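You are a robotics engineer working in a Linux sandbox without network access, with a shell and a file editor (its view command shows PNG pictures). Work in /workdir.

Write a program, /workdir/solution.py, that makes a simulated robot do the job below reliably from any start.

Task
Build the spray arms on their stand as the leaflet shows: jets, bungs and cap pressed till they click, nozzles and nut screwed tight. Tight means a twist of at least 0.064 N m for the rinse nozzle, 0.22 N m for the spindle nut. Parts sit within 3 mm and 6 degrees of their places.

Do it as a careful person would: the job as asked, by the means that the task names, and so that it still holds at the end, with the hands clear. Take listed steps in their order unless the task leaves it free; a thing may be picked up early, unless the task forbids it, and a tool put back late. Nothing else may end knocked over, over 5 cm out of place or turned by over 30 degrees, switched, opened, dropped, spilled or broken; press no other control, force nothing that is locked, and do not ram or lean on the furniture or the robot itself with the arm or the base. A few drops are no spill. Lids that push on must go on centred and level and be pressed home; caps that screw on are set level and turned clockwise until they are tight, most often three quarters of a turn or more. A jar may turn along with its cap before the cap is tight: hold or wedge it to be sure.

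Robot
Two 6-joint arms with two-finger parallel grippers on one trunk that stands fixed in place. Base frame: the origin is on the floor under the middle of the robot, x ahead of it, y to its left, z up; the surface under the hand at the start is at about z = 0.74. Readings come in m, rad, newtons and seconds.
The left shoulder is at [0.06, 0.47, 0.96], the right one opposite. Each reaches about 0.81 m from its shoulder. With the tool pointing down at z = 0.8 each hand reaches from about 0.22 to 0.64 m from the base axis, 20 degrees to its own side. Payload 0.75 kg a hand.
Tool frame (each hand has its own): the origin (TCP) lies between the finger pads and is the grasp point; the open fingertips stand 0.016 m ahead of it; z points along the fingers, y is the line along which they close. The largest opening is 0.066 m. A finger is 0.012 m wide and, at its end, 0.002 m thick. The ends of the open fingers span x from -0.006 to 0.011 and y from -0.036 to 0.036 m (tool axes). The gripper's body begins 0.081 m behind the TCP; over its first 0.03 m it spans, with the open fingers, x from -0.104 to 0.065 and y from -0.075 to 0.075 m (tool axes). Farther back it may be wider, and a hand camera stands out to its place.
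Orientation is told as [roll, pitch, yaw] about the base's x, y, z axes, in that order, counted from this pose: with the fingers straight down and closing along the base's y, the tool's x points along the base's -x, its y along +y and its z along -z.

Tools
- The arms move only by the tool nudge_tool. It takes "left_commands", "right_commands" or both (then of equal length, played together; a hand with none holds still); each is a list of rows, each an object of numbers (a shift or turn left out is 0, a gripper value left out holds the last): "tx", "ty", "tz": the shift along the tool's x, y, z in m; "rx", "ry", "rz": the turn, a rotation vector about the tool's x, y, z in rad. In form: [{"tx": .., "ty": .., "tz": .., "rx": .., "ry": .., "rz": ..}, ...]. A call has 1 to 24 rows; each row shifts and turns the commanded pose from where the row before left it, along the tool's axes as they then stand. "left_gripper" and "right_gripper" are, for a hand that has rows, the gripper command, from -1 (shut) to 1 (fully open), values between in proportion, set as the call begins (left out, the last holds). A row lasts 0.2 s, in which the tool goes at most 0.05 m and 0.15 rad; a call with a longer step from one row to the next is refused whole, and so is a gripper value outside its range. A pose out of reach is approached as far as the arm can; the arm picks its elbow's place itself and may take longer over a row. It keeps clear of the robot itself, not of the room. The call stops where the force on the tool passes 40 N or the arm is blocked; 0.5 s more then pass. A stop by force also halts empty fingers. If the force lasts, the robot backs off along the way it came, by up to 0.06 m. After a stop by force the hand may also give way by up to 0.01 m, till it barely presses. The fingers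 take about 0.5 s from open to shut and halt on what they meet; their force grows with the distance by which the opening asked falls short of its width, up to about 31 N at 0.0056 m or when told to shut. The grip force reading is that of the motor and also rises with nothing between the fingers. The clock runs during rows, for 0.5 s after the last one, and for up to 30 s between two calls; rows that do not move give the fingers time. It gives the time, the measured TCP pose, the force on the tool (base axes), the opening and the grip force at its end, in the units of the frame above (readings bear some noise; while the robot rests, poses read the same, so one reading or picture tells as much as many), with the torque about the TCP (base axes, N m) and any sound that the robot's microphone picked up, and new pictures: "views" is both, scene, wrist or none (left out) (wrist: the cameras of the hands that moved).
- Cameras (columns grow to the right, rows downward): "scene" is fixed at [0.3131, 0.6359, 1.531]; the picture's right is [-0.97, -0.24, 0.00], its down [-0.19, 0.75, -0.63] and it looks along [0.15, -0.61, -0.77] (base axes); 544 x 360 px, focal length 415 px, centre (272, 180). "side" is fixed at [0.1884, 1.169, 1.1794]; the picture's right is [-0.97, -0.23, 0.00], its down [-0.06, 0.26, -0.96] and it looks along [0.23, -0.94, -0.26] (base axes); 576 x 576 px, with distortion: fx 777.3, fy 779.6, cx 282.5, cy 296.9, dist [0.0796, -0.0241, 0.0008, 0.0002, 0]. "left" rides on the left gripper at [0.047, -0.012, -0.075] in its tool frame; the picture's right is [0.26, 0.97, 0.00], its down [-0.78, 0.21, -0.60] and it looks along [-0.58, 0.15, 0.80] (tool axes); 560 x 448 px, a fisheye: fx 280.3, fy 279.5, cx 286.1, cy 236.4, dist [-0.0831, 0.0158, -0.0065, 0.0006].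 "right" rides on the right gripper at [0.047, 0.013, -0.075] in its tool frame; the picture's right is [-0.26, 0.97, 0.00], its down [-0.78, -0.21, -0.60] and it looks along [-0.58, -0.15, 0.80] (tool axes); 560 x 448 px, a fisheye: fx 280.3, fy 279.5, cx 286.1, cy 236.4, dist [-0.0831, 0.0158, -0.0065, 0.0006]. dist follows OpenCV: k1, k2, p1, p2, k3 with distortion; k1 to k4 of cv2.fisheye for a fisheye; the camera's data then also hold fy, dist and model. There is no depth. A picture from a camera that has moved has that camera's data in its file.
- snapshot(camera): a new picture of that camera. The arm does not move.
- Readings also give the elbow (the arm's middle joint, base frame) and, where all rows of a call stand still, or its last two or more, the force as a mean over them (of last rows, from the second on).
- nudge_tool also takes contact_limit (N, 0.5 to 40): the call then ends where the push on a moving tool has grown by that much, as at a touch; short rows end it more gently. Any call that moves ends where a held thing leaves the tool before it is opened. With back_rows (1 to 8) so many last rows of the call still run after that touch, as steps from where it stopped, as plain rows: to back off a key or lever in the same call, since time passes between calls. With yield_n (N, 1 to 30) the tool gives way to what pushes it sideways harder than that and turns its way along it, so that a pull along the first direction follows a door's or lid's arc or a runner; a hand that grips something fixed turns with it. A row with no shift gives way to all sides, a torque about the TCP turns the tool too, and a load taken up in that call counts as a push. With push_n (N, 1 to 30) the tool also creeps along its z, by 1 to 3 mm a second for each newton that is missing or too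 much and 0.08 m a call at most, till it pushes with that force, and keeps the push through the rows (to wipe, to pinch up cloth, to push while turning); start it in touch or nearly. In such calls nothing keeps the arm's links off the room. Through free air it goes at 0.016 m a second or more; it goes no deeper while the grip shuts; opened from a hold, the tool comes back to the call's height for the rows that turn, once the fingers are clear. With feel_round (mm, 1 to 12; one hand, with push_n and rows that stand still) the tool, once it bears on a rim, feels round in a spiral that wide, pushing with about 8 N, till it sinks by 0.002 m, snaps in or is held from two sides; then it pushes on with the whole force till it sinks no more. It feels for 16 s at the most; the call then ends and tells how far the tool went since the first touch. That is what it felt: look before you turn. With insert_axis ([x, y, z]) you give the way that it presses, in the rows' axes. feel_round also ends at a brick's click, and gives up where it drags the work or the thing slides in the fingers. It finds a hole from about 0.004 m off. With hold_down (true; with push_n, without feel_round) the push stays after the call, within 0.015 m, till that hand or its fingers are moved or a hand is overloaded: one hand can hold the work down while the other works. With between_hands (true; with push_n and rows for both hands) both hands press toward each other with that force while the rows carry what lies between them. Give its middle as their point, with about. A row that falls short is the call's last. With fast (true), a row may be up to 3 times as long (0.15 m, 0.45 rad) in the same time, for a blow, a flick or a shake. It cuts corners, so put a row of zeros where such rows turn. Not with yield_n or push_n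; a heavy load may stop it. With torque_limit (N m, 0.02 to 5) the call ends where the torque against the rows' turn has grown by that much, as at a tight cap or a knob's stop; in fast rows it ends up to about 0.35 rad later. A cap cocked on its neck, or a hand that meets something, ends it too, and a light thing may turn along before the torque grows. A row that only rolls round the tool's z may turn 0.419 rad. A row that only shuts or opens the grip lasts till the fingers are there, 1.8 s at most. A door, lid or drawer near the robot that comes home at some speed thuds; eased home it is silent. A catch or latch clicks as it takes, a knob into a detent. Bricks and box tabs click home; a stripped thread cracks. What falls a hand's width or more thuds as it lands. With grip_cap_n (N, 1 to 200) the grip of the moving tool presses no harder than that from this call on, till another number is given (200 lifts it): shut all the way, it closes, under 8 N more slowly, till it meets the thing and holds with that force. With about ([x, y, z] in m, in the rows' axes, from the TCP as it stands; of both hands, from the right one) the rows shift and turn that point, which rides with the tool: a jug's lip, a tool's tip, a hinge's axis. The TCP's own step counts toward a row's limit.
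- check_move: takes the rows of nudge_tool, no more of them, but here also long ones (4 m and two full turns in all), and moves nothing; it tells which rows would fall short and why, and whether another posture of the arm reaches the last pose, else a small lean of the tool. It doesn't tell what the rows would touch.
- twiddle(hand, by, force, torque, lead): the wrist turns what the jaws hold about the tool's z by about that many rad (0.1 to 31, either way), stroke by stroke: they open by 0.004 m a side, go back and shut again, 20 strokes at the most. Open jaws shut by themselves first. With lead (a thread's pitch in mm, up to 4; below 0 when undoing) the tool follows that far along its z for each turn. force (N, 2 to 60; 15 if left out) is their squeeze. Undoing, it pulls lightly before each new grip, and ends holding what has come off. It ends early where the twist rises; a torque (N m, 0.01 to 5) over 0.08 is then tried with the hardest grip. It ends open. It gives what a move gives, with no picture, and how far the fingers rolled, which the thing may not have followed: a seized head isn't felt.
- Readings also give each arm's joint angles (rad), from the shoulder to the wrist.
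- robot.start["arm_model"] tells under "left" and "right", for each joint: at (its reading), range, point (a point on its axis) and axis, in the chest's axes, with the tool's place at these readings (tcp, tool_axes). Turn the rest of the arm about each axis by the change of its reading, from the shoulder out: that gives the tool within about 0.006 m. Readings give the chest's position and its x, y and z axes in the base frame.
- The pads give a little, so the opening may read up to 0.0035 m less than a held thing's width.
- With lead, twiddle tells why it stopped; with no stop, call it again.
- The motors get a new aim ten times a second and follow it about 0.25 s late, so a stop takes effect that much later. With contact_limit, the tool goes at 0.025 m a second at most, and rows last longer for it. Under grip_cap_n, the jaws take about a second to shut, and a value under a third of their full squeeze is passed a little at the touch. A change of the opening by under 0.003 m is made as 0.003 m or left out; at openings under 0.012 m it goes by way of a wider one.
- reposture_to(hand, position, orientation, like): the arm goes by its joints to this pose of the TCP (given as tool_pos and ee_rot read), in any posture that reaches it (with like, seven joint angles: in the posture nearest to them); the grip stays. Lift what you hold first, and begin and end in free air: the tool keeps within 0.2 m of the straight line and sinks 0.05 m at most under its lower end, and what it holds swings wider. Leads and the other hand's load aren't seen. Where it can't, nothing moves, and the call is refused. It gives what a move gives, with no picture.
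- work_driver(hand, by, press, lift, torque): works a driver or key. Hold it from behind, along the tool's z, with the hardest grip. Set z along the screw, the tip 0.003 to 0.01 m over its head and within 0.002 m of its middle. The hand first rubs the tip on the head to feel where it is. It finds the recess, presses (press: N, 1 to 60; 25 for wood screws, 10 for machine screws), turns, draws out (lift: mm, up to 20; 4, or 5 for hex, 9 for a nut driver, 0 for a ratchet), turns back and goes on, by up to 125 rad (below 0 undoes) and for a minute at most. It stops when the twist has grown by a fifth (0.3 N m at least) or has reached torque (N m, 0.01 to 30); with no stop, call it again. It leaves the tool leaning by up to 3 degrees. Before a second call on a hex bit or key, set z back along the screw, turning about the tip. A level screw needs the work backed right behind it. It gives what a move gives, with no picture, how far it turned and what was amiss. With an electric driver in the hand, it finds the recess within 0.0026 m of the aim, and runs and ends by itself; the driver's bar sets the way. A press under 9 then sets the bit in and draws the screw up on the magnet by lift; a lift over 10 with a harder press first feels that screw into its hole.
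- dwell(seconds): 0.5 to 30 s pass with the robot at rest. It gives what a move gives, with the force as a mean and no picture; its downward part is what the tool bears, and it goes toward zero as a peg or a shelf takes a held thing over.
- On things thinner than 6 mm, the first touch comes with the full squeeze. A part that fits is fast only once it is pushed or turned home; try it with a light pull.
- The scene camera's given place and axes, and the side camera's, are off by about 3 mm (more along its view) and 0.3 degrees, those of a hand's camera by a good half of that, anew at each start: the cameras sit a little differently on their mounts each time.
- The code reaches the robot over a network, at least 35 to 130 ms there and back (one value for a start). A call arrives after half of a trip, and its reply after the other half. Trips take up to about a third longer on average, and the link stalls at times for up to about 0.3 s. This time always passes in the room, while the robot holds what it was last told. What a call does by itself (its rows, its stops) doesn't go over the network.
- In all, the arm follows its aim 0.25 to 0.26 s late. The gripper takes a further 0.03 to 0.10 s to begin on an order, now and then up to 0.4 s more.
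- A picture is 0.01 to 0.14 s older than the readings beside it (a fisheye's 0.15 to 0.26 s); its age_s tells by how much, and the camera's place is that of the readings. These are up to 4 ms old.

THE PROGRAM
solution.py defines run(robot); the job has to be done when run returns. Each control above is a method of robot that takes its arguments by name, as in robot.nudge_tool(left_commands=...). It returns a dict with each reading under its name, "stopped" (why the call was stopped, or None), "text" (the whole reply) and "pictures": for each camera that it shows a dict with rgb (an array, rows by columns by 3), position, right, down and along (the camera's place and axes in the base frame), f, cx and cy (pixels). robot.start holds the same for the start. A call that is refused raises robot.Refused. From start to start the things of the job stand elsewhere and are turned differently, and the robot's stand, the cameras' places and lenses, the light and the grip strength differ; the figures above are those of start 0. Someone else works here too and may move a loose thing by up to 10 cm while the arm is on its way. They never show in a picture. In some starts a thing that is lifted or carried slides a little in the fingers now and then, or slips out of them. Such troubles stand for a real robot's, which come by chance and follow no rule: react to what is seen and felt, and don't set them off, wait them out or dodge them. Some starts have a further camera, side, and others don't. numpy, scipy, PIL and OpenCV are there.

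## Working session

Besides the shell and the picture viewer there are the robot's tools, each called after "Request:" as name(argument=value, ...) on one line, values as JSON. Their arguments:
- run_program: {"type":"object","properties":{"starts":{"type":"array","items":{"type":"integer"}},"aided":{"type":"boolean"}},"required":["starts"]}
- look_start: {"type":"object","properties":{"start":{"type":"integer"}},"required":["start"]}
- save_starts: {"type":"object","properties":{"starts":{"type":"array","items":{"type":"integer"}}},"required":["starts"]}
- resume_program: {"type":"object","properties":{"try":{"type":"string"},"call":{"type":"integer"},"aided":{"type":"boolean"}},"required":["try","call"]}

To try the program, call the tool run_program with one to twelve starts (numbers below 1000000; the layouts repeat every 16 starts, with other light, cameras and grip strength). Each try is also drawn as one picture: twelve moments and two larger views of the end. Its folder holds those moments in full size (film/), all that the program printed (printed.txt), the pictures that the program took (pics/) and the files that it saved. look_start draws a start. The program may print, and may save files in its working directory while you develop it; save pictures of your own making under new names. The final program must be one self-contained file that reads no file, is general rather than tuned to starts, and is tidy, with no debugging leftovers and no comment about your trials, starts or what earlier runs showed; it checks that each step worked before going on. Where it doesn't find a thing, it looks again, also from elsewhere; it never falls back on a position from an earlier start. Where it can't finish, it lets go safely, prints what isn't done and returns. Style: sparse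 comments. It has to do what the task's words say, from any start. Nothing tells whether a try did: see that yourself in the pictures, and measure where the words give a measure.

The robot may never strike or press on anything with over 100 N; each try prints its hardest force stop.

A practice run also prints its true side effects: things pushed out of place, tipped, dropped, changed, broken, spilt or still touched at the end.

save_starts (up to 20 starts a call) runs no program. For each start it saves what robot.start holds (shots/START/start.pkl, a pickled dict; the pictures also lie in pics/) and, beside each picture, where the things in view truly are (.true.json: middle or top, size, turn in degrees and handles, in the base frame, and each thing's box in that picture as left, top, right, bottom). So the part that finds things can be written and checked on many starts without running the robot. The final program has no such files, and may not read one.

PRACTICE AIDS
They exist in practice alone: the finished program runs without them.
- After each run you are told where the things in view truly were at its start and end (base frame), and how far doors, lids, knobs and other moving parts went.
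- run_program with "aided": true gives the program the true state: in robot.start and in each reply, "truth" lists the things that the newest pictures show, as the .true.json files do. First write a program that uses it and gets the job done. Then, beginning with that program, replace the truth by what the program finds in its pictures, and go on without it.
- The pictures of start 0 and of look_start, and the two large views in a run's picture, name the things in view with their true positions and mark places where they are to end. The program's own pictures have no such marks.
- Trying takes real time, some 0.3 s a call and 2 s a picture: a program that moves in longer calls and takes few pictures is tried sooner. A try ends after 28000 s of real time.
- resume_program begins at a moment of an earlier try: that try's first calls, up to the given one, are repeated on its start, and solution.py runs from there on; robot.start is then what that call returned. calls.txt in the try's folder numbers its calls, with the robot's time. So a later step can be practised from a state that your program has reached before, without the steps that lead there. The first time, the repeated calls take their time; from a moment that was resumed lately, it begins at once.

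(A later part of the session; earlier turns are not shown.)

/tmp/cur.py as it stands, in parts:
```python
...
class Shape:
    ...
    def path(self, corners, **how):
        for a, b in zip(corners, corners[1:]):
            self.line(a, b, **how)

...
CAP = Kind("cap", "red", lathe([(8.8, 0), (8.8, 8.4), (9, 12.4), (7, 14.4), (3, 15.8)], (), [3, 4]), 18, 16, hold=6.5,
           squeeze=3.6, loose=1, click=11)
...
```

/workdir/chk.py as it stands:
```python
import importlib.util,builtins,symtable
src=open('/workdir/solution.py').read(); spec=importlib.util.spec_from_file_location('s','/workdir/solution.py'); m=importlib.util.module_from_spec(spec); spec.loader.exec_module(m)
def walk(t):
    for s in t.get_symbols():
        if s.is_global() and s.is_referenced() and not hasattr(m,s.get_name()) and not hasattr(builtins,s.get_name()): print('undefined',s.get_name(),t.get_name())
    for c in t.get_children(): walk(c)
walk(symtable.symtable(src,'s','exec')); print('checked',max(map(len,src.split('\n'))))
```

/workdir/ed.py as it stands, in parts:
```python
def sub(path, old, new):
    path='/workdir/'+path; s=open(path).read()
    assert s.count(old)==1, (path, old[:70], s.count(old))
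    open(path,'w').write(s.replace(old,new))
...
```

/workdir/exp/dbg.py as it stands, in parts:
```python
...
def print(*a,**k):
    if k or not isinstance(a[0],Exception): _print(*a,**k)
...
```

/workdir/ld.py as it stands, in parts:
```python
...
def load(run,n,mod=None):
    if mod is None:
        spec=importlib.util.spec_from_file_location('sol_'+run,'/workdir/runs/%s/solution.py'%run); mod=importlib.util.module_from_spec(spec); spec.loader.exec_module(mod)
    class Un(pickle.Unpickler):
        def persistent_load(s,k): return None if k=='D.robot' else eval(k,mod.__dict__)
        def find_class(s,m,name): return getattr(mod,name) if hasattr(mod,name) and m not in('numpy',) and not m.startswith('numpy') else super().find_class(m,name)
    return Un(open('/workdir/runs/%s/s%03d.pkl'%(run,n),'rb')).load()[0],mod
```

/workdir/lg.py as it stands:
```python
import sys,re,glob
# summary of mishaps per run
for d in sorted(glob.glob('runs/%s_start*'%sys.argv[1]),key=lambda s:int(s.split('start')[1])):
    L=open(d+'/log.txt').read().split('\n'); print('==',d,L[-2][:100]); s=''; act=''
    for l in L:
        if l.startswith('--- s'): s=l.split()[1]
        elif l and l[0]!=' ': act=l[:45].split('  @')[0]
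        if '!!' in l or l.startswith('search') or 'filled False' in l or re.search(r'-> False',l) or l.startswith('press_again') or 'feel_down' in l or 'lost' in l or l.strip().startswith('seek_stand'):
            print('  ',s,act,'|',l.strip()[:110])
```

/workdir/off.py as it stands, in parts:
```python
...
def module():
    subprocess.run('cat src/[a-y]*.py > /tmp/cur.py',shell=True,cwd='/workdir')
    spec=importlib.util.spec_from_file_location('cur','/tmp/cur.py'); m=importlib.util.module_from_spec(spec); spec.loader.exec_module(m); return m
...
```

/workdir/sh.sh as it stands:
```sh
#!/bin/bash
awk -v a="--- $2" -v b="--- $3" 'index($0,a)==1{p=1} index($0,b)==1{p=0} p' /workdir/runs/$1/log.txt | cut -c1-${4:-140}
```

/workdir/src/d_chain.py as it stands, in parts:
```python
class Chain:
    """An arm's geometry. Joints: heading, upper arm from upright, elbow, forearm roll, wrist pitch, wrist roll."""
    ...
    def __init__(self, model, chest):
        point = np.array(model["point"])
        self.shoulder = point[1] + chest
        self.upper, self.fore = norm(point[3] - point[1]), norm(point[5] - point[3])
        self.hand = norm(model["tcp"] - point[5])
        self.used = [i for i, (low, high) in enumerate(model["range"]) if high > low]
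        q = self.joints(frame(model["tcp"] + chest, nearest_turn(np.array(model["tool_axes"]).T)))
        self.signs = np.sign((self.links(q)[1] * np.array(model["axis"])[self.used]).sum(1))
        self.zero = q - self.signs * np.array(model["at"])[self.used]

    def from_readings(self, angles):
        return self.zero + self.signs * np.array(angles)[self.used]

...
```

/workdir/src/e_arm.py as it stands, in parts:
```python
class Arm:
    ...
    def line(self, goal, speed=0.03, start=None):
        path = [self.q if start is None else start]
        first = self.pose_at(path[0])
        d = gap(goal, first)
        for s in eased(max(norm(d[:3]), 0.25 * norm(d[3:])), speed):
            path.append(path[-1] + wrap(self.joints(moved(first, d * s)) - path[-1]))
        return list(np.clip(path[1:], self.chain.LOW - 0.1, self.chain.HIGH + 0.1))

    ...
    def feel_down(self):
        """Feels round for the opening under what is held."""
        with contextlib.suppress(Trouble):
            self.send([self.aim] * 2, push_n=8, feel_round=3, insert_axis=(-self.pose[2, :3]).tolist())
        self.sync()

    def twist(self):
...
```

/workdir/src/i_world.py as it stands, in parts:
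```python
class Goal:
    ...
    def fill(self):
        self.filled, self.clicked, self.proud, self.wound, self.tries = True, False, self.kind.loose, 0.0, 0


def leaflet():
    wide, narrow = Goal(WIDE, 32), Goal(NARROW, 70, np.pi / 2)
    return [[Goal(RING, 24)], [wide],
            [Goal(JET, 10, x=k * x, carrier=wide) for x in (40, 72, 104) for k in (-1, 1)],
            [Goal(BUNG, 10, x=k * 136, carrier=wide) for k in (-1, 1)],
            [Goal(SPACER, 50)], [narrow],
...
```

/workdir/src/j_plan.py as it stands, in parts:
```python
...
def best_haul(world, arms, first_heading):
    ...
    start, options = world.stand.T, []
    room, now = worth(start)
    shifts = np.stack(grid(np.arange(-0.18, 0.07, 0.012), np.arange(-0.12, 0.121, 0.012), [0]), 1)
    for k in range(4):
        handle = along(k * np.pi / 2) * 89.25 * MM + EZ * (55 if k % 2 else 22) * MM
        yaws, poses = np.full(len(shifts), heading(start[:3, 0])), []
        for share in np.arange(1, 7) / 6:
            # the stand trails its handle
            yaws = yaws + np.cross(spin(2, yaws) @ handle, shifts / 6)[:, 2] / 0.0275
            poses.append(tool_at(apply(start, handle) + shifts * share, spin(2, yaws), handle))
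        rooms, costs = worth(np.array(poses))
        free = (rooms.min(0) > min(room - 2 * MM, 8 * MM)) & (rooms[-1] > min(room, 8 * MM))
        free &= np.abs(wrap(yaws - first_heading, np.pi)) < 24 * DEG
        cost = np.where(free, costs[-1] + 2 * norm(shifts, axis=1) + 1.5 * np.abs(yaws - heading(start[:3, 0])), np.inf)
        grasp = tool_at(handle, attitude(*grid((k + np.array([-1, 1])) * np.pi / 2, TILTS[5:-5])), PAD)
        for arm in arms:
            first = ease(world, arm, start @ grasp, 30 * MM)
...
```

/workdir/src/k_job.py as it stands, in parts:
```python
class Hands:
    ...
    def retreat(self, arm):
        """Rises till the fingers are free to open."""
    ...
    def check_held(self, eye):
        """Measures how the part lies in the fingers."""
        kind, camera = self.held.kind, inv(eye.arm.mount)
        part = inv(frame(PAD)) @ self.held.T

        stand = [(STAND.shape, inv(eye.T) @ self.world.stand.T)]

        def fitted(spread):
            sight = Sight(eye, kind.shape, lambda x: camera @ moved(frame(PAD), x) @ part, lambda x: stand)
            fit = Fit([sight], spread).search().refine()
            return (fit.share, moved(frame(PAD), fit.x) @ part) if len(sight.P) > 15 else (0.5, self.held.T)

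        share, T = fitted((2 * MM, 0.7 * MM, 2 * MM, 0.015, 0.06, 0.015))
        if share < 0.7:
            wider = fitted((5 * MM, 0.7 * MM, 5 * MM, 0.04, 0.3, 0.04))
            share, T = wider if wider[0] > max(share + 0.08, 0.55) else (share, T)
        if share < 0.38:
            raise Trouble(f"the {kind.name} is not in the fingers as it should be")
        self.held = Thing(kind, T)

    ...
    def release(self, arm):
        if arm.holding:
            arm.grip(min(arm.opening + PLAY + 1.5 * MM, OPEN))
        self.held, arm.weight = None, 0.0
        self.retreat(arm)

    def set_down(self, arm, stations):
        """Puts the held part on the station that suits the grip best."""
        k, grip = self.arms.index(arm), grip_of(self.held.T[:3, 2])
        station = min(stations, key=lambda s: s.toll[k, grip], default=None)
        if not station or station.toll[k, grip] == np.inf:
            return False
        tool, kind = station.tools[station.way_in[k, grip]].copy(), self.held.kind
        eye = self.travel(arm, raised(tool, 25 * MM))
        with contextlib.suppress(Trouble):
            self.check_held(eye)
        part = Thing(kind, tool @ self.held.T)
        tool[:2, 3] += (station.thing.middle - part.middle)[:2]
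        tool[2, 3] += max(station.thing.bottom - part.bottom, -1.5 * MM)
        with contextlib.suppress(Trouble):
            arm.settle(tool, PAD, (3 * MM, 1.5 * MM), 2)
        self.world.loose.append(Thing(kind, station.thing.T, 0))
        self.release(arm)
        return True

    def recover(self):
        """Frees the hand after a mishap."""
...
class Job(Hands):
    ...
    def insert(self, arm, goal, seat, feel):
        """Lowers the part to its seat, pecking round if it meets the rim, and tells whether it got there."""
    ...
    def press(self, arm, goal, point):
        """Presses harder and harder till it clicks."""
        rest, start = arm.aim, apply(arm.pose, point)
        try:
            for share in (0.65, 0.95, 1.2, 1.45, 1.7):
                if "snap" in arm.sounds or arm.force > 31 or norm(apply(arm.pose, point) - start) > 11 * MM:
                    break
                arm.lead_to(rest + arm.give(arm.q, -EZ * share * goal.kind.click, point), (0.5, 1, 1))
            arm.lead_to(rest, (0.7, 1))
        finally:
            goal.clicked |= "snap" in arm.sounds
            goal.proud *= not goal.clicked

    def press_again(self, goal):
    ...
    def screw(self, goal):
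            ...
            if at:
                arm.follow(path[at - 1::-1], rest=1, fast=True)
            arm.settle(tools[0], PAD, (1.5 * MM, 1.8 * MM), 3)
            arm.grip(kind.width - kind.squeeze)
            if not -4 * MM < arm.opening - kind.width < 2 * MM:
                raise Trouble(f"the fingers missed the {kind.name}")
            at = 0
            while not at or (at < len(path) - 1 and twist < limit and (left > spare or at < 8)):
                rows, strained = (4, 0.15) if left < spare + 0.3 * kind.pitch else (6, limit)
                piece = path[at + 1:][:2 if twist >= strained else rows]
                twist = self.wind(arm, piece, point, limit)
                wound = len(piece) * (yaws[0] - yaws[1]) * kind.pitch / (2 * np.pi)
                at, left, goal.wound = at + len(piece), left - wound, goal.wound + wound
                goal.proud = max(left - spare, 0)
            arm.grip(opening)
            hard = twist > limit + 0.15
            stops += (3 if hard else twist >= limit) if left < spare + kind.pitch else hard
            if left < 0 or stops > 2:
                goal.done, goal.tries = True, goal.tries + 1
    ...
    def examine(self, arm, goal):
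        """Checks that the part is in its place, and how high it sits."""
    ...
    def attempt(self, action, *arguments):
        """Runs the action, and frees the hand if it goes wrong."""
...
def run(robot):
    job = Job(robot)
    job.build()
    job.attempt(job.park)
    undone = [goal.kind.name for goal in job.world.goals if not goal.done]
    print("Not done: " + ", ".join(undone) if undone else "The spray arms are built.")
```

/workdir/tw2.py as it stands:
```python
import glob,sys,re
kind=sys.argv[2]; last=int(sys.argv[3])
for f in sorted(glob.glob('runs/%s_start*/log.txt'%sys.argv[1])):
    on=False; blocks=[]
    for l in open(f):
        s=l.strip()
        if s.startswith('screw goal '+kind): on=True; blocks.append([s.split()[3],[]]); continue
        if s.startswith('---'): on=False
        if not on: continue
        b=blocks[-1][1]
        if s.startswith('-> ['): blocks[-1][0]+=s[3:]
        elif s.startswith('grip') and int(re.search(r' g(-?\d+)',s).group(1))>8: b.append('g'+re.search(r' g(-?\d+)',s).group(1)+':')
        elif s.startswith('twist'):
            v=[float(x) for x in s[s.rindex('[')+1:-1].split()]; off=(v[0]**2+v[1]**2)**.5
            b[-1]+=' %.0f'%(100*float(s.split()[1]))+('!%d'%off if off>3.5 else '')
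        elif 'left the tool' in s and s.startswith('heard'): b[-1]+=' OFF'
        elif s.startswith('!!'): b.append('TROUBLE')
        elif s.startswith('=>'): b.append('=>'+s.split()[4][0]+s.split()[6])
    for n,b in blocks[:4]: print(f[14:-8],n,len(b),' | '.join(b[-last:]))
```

View /workdir/v/m1.png

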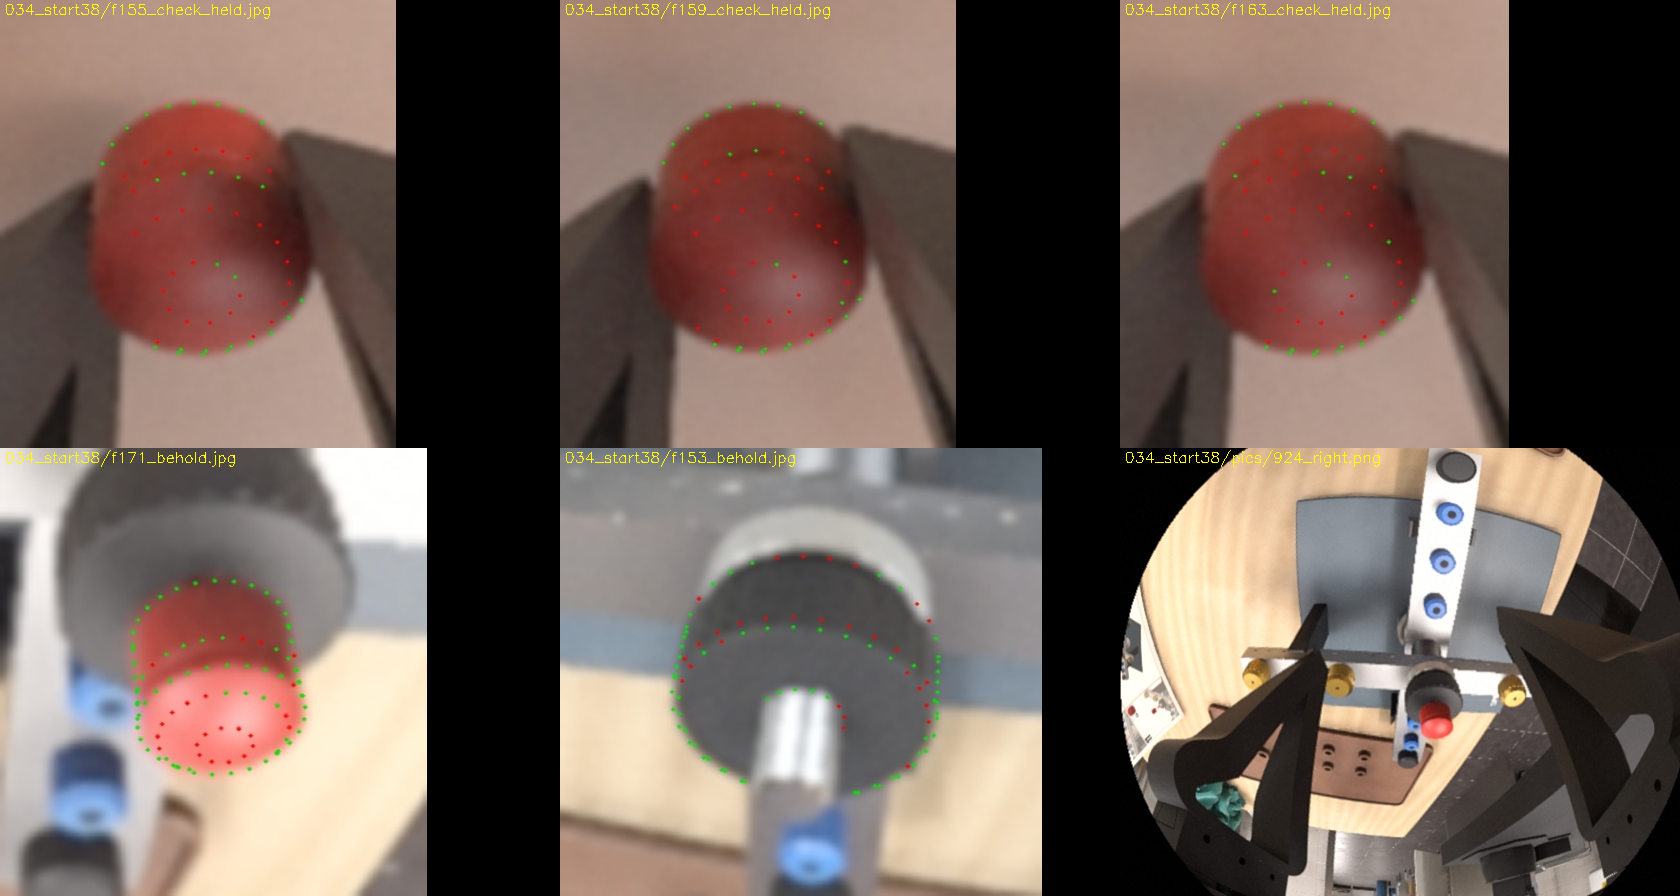

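```bash
cd /workdir; ./sh.sh 034_start36 s015 s017 190 | head -24; ./sh.sh 034_start32 s006 s007 190 | head -24;  ./sh.sh 034_start40 s020 s021 190 | head -24; ./sh.sh 034_start40 s032 s033 190 | head -24; ./sh.sh 034_start32 s028 s031 190 | head -40
```

```text
--- s015 call 231 t 591 cpu 64
pick L bung(522,137,755 t0 h-0 tr1) 5  @231 591s
  fit#66 pick 0.93 81 [ -0.8   0.2  -0.7   0.6 -10.    0. ] 
  settle [ 0.1 -0.7  0.4]
  grip 12.0 w20.6 g28 F[-3.  2.  0.]
  fit#67 check_held 0.80 43 [ 0.8  0.1 -0.7 -0.6 -9.6  0.3] 
  -> True [521,137,803 y-10 t25] cost 0.5
place L goal bung x136 z10  @237 608s
  !! Trouble the bung can't be brought to its place in this grip
recover   @237 608s
  set_down L [78]  @239 611s
    fit#68 check_held 0.85 44 [ 0.1 -0.   0.   1.1  8.7 -0.5] 
    settle [-1.8  1.9 -0.4]
    grip 30.1 w30.4 g0 F[-2.  3.  2.]
--- s016 call 243 t 620 cpu 67
inspect bung(400,236,754 t0 h0 tr0)  @243 620s
  -> [bung(403,234,753 t0 h0 tr2)] 
--- s006 call 96 t 264 cpu 36
pick L jet(467,182,755 t0 h-0 tr1) 2  @96 264s
  fit#24 pick 0.93 66 [-0.7 -0.4 -0.3 -4.2  2.7  0. ] 
  settle [-1.1 -0.1 -0.6] [-0.5 -0.8 -0.1]
  grip 5.0 w13.6 g26 F[-4.  2.  2.]
  fit#25 check_held 0.93 42 [ 0.4  0.  -0.3  0.6 13.6 -0.1] 
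  -> True [468,181,802 y-40 t10] cost 0.2
place L goal jet x72 z10  @102 281s
  fit#26 check_held 0.89 41 [-0.   0.   0.1  0.3 10.  -0.1] 
  fit#27 fit_stand 0.79 246 [ 0.5  0.9  0.9 -0.9  7.  -0.5  1.  -0.1  2.7] [ 0.1  0.  -1.  -5.2]
  insert L goal jet x72 z10 [359,-81,780 y-115 t0] False  @103 286s
    settle [-4.2  1.9 -6.4] [-1.5  1.5 -4.7]
    !! Trouble something is in the left hand's way
recover   @105 290s
  set_down L [78]  @107 292s
    fit#28 check_held 0.98 42 [-0.2 -0.1  0.3  0.4 -4.  -0.1] 
    settle [-1.5  0.6 -0.1]
    grip 22.9 w23.4 g0 F[-2.  2.  2.]
--- s020 call 250 t 640 cpu 76
pick L bung(572,265,754 t0 h-0 tr1) 2  @250 640s
  fit#67 pick 0.94 82 [-1.5 -0.4  0.6 -3.6 -9.5  0. ] 
  settle [-1.3 -0.2 -3. ] [ 0.9 -2.   0.3] [-0.5 -0.5  0.3]
  grip 12.0 w20.6 g28 F[-3.  1.  1.]
  fit#68 check_held 0.92 47 [ 0.3 -0.  -0.8 -3.4 -2.9  0.6] 
  -> True [572,265,802 y-30 t10] cost 0.2
place L goal bung x136 z10  @256 655s
  fit#69 check_held 0.92 47 [ 0.  -0.1 -0.   1.5  2.9 -0.3] 
  fit#70 fit_stand 0.91 305 [ 0.1  0.5  0.2 -0.1  0.2 -0.3 -0.2 -0.5 -0.6] [ 0.5  0.5 -0.6 -4.9]
  insert L goal bung x136 z10 [533,62,781 y12 t0] False  @257 658s
    settle [-4.3  2.3 -4.3] [-5.   2.8 -4.1] [-3.2  3.8 -6.9]
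    !! Trouble something is in the left hand's way
recover   @260 664s
  set_down L [78]  @262 666s
    fit#71 check_held 0.82 42 [ 0.1  0.  -0.1 -1.3  0.7  0.2] 
    settle [-0.3 -0.4 -0.6]
    grip 30.1 w30.4 g0 F[-3. -0.  0.]
--- s032 call 473 t 1110 cpu 102
pick R nozzle(399,-276,752 t90 h149 tr2) 10  @473 1110s
  fit#114 pick 0.78 76 [ -1.1  -0.7  -0.3  -7.1 -12.   14.2] 
  settle [-0.4 -1.  -1.1] [-1.2 -0.5  0.7] [0.9 1.  1.3] [-0.2 -0.8  0.5]
  grip 9.0 w17.4 g28 F[-0. -2.  0.]
  fit#115 check_held 0.87 55 [-0.6 -0.1  0.6 -1.5  6.2  1.7] 
  -> True [383,-269,789 y-210 t-40] cost 1.2
place R goal nozzle x118 z6  @480 1129s
  fit#116 check_held 0.93 57 [-0.2 -0.1  0.5 -3.1 -9.   3.8] 
  fit#117 fit_stand 0.91 462 [-0.  -0.6 -0.  -7.8 -4.3 -1.1  0.1  0.6 -0.2] [ 0.3  0.5 -1.1  3.4  0.7  0.3 -1.3 -4. ]
  insert R goal nozzle x118 z6 [375,150,815 y-258 t0] False  @482 1138s
    settle [-0.3 -1.2  1.1] [ 0.6 -1.2  1.5] [-0.8 -1.  -4.1]
    !! Trouble something is in the right hand's way
recover   @485 1144s
  set_down R [78]  @487 1146s
    fit#118 check_held 0.95 59 [ 0.   0.  -0.1  0.7  5.3 -0.8] 
    settle [-0.5 -0.6 -0.3]
    grip 26.9 w27.5 g0 F[-2. -0.  1.]
--- s028 call 537 t 1250 cpu 83
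pick R nut(587,-289,753 t6 h-0 tr1) 0  @537 1250s
  fit#133 pick 0.90 89 [-0.9 -0.6  0.4 10.8 -3.5  0. ] 
  settle [-0.6 -1.5 -2. ] [-0.2 -0.2 -1.2]
  grip 25.0 w32.4 g32 F[-8. -2.  2.]
  fit#134 check_held 0.80 57 [ 0.5 -0.1  0.  -2.1 22.2  0. ] 
  -> True [585,-285,797 y90 t2] cost 0.2
place R goal nut x0 z92  @542 1264s
  heard thud stopped stopped in row 8 (right hand): the held thing left the tool; the commanded pose is now the measured one @543
  !! Trouble the right arm fell short: stopped in row 8 (right hand): the held thing left the tool; the commanded pose is now the measured one
recover   @544 1268s
--- s029 call 546 t 1270 cpu 84
inspect nut(563,-230,753 t4 h8 tr0)  @546 1270s
  -> [nut(587,-277,752 t0 h0 tr2)] 
--- s030 call 549 t 1282 cpu 87
pick R nut(587,-277,752 t0 h0 tr2) 0  @549 1282s
  fit#135 pick 0.89 87 [ -0.7   0.2   0.6  27.8 -71.2   0. ] 
  settle [-0.7 -1.2  0.5] [ 1.5 -0.5  0.3] [-1.1 -0.3  0.3] [ 0.4  1.4 -0.2]
  grip 25.0 w32.8 g26 F[-6. -2.  2.]
  fit#136 check_held 0.66 49 [  0.8  -0.2   0.1   4.3 -11.8   0.2] 
  fit#137 check_held 0.73 50 [  1.   -0.   -0.2  40.5 -54.3   1.4] 
  -> True [587,-273,798 y90 t0] cost 0.2
place R goal nut x0 z92  @556 1299s
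  fit#138 check_held 0.75 52 [ -0.3  -0.    1.    2.5 -23.3   0.1] 
  fit#139 fit_stand 0.91 1229 [ 0.1  0.3  1.5 -2.3  5.2 -1.2  0.3  0.   3.2] [ -0.4  -0.4  -0.4   0.7   0.    0.2  -0.5 -10.2]
  insert R goal nut x0 z92 [391,-16,831 y-115 t0] False  @558 1308s
    settle [-0.6 -0.  -1.7] [ 0.1 -1.2  0.5] [-0.2 -0.6 -1.4]
    lead [  0.2  -0.4 -10.6] w32.0 g31 F[-2. -3.  1.]
    sunk [-0.2  0.2 23.8]
    -> True [0.2 0.1 9.8] [393,-17,864 y-25 t-2] w32.0 g31 F[6. 6. 0.]
  grip 41.5 w42.0 g0 F[ 2.  2. -1.]
  examine R goal nut x0 z92  @565 1320s
    fit#140 fit_stand 0.91 934 [-0.1  0.2  1.1 -2.7  4.4  0.2  0.1  0.2 -0. ] [-0.4 -0.6 -0.7  2.9 -0.2  0.1 -0.7 -8.5]
    fit#141 behold 0.84 85 [ 0.   0.  -1.   0.2 -2.8 -0. ] 
    => filled True done False proud 8.9 []
```

```bash
cd /workdir; python3 tw2.py 034 nut 3; python3 tw2.py 034 nozzle 3 | awk '{print}' | cut -c1-120; python3 lg.py 034 | grep -A8 start46 | cut -c1-200
```

```text
32 x0[R,0,1.92,-1.92] 11 g32: 2 1 3 | g26: 10 12 51 | =>T0.0
33 x0[R,0.262,2.09,-0.175] 18 g33: -6 -5 | g32: 6 86 | =>T0.0
34 x0[L,0,8.2,2.62] 9 g26: 9 7 12 | g33: 71 | =>T0.0
35 x0[R,0,3.67,-1.92] 9 g30: 9 2 8 | g31: 62 | =>T0.0
36 x0[R,0,3.84,-1.92] 8 g32: 4 7 6 4 | g33: -1 9 50 | =>T0.0
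37 x0[L,0,8.2,2.44] 9 g30: 3 6 23 | g30: 49 | =>T0.0
38 x0[L,0,8.2,2.44] 8 g33: 4 1 4 1 | g32: 0 8 56 | =>T0.0
39 x0[R,0,3.67,-2.09] 10 g33: 41 | g33: 76!3 | =>T0.0
40 x0[L,0,8.2,2.44] 8 g33: 10 4 6 6 | g33: 3 12 60 | =>T0.0
42 x0[L,0,8.2,2.62] 9 g29: 9 1 9 | g29: 62!3 | =>T0.0
46 x0[R,0,3.67,-1.92] 9 g27: 2 5 9 | g32: 73 | =>T0.0
32 x-118[R,0.175,4.01,-1.57] 5 g26: 2 9 -1 -3 | g27: 9 40 | =>T0.0
32 x-58[R,0,3.84,-1.75] 6 g28: -1 25 | g27: 36 | =>T0.0
32 x58[R,0,3.67,-1.92] 7 g27: 19 | g28: 21 | =>T0.0
32 x118[R,0.262,2.09,-0.524] 11 g27: 24 | g26: 18 18 30 | =>T0.0
33 x118[R,0,3.84,-1.75] 7 g28: 7 13!4 | g29: 17 | =>T0.0
33 x58[R,0,3.84,-1.92] 7 g29: 20 | g29: 22 | =>T0.0
33 x-58[R,0.349,1.75,0] 19 g28: 13 20 18 | g29: 24 | =>T0.0
33 x-118[R,0.611,1.57,-0.175] 18 g29: -11 12 | g25: -10 8 | =>T0.0
34 x118[R,0.175,4.01,-1.57] 8 g28: 13 22 | g29: 19 | =>T0.0
34 x58[R,0,3.84,-1.75] 8 g28: 18 | g28: 26 | =>T0.0
34 x-58[L,0.175,0.524,-2.09] 11 g28: 10 21 | g29: 8 21 | =>T0.0
34 x-118[L,0.436,0.175,-1.75] 17 g27: 20 11 6 | g27: 13 8 | =>T0.0
35 x-58[R,0,3.67,-1.92] 6 g27: 4 23 | g25: 32 | =>T0.0
35 x-118[R,0,3.67,-2.09] 7 g26: 18 | g27: 9 24 | =>T0.0
35 x58[L,0,8.2,2.62] 7 g26: 23 | g26: 12 29!5 | =>T0.0
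35 x118[L,0,8.38,2.62] 7 g27: 18 | g26: 24 | =>T0.0
36 x-58[R,0,3.67,-1.92] 5 g27: -4 -1 -2 0 | g29: 5 33 | =>T0.0
36 x58[R,0,3.84,-1.75] 6 g28: 7 21 | g29: 33 | =>T0.0
36 x-118[R,0,3.67,-2.09] 7 g29: 24 | g27: 26 | =>T0.0
36 x118[L,0,8.2,2.62] 6 g29: 6 28 | g28: 32 | =>T0.0
37 x-118[R,0,3.67,-1.92] 7 g25: 22 | g26: 41 | =>T0.0
37 x-58[R,0,3.67,-1.92] 5 g26: -5 1 0 -0 | g25: -2 15 33 | =>T0.0
37 x118[L,0,8.38,2.62] 7 g26: 18 | g26: 24 | =>T0.0
37 x58[L,0,8.2,2.62] 7 g25: 26 | g25: 9 32!5 | =>T0.0
38 x-118[R,0.175,4.01,-1.57] 7 g28: 20 | g28: 22 | =>T0.0
38 x-58[R,0,3.84,-1.75] 7 g29: 16 8 17 | g27: 19 | =>T0.0
38 x58[L,0.175,0.349,-2.09] 11 g28: 26 | g27: 15 30 | =>T0.0
38 x118[L,0.436,0.175,-1.75] 18 g29: 25 | g27: 25 | =>T0.0
39 x-118[R,0.0873,3.84,-1.75] 7 g28: 26 | g29: 26 | =>T0.0
39 x-58[R,0,3.67,-1.92] 7 g28: 25 | g28: 19 | =>T0.0
39 x58[R,0,3.49,-2.09] 5 g28: 5 8 7 14 | g28: 9 36 | =>T0.0
39 x118[R,0.262,1.92,-0.349] 13 g28: 13 22 | g27: 18 14 21 | =>T0.0
40 x-118[R,0,3.67,-1.92] 8 g28: 24 | g29: 31 | =>T0.0
40 x-58[R,0,3.67,-1.92] 7 g28: 28 | g28: 37 | =>T0.0
40 x58[L,0,8.2,2.62] 7 g27: 22 | g27: 16 32 | =>T0.0
40 x118[L,0,8.2,2.62] 5 g28: 6 5 7 9 | g28: 10 32 | =>T0.0
42 x-118[R,0,4.01,-1.75] 6 g25: 24 | g24: 33 | =>T0.0
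42 x-58[L,0,8.03,2.44] 7 g24: 21 | g24: 25 | =>T0.0
42 x58[L,0.262,0.175,-1.75] 17 g24: 17 5 21 | g24: 17 9 14 | =>T0.0
42 x118[L,0.611,0.175,-1.57] 20 g24: 12 12 17 | g24: 12 12 22 | =>T0.0
46 x-58[R,0,3.67,-1.92] 7 g27: 30 | g27: 26 | =>T0.0
46 x-118[R,0,3.67,-2.09] 7 g29: 23 | g27: 14 27!4 | =>T0.0
46 x58[L,0,8.2,2.62] 8 g28: 12 28 | g28: 19 | =>T0.0
46 x118[L,0,8.2,2.62] 5 g29: 2 4 -1 -1 | g29: 5 33 | =>T0.0
== runs/034_start46 END [] 1361.6
   s012 press_again goal bung x-136 z10 | press_again goal bung x-136 z10  @197 457s
   s014 press_again goal bung x136 z10 | press_again goal bung x136 z10  @229 516s
   s030 place R goal cap x0 z111 | -> False [ 0.1 -1.5 23.5] [406,-11,889 y-50 t-9] w16.9 g19 F[-1. -1. -2.]
```

```bash
cd /workdir; mkdir -p old/v6 && cp src/*.py old/v6/ && cat > /tmp/p.py <<'EOF'
from ed import *
K='src/k_job.py'
sub('src/d_chain.py','''        self.zero = q - self.signs * np.array(model["at"])[self.used]
''','''        self.zero = q - self.signs * np.array(model["at"])[self.used]
        self.stops = np.max([self.from_readings(ends) for ends in np.transpose(model["range"])], 0)
''')
sub('src/e_arm.py','''self.chain.LOW - 0.1, self.chain.HIGH + 0.1))''','''self.chain.LOW - 0.08, self.chain.stops - 0.03))''')
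sub('src/i_world.py','''self.kind.loose, 0.0, 0
''','''self.kind.loose, 0.0, 0

    def hear(self, sounds):
        """Notes whether the part has clicked in, or has popped out again."""
        if "snap" in sounds or "pop" in sounds:
            self.clicked = sounds.rfind("snap") > sounds.rfind("pop")
            self.proud = 0.0 if self.clicked else self.kind.loose
''')
sub(K,'''            goal.clicked |= "snap" in arm.sounds
            goal.proud *= not goal.clicked
''','''            goal.hear(arm.sounds)
''')
sub(K,'''                    self.release(arm)
                    return self.examine(arm, goal)
''','''                    self.release(arm)
                    goal.hear(arm.sounds)
                    return self.examine(arm, goal)
''')
sub(K,'''        if share < 0.7:
''','''        if share < (0.5 if kind is CAP else 0.7):
''')
sub(K,'''                rows, strained = (4, 0.15) if left < spare + 0.3 * kind.pitch else (6, limit)
                piece = path[at + 1:][:2 if twist >= strained else rows]
''','''                easy = twist < limit and left > spare + 0.3 * kind.pitch
                piece = path[at + 1:][:6 if easy else int(np.clip((0.62 - twist) / 0.15, 1, 3))]
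''')
sub(K,'''            self.retreat(arm)
            kind = self.held.kind
''','''            with contextlib.suppress(Trouble):
                self.retreat(arm)
            kind = self.held.kind
''')
sub(K,'''    job.attempt(job.park)
''','''    if job.held:
        job.attempt(job.recover)
    job.attempt(job.park)
''')
sub('src/j_plan.py','/ 0.0275','/ 0.0235')
EOF
python3 /tmp/p.py; python3 build.py exp/dbg.py; python3 chk.py; cat > /tmp/a.py <<'EOF'
import sys; sys.path.insert(0,'/workdir')
import pickle, numpy as np
s=pickle.load(open('shots/0/start.pkl','rb'))
from off import *
m=module()
for side in ('left','right'):
    c=m.Chain(s['arm_model'][side],np.array(s['chest position'])); print(c.stops)
EOF
python3 /tmp/a.py; cat p1.py | head -30
```

```text
undefined y top
undefined x top
undefined z top
undefined piece top
checked 226
[3.05426121 1.41774354 2.9109176  3.0549553  2.19859467 3.05354849]
[3.05429047 1.41750081 2.91078733 3.05378773 2.19853694 3.05521247]
from dev import *
KINDS={k.name:k for k in(JET,BUNG,NOZZLE,RING,SPACER,NUT,CAP,WIDE,NARROW)}
def world(n):
    arms,eyes,scene,stand,trays,last,tr=cached(n); w=World(); w.stand=Thing(STAND,stand.T); w.trays=[Thing(TRAYS[int(t.T[1,3]<0)],t.T) for t in trays]
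    loose,w.inland,w.leeway=pickle.load(open(f'v/w{n}.pkl','rb')); w.loose=[Thing(KINDS[k],T).rested() for k,T in loose]
    return w,arms
def show(S): return '(%d,%d,%d)'%(S[0,3]*1e3,S[1,3]*1e3,heading(S[:3,0])/DEG)
def tiltof(T): return round(np.arcsin(np.clip(-T[2,0],-1,1))/DEG)
def hauls(w,arms):
    s=show(w.stand.T)+' %.1f'%strain(w,arms,w.stand.T)
    h0=heading(w.stand.T[:3,0])
    for k in range(4):
        h=best_haul(w,arms,h0)
        if not h: break
        a,T0,T1=h; w.stand.T=T1@inv(T0)@w.stand.T; s+=' -%s%d-> %s %.1f'%(a.side[0],tiltof(T0),show(w.stand.T),strain(w,arms,w.stand.T))
    return s
if __name__=='__main__':
  for n in map(int,sys.argv[1:]):
    w,arms=world(n); t0=time.time(); print(n,hauls(w,arms),'%.1fs'%(time.time()-t0),flush=True)
    t0=time.time(); out=[]
    for step in w.steps:
        kind=step[0].kind; s=kind.name[:3]+':'
        for k in range(14):
            goals=[g for g in step if not g.filled]; parts=[p for p in w.loose if p.kind is kind]
            if not goals or not parts: break
            m=next_move(w,arms,parts,goals)
            if not m: s+=' STUCK'; break
            a,st,grip,dest=m; i=arms.index(a); w.loose.remove(st.thing); T=st.tools[st.choice[i,grip]]
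            tag=' %s%s%d/%.1f'%(a.side[0],'L' if st.thing.lying else 'F' if st.thing.T[2,2]<0 else '',tiltof(T),st.cost[i,grip])+('e' if grip>=72 else '')
            if isinstance(dest,Goal):
```

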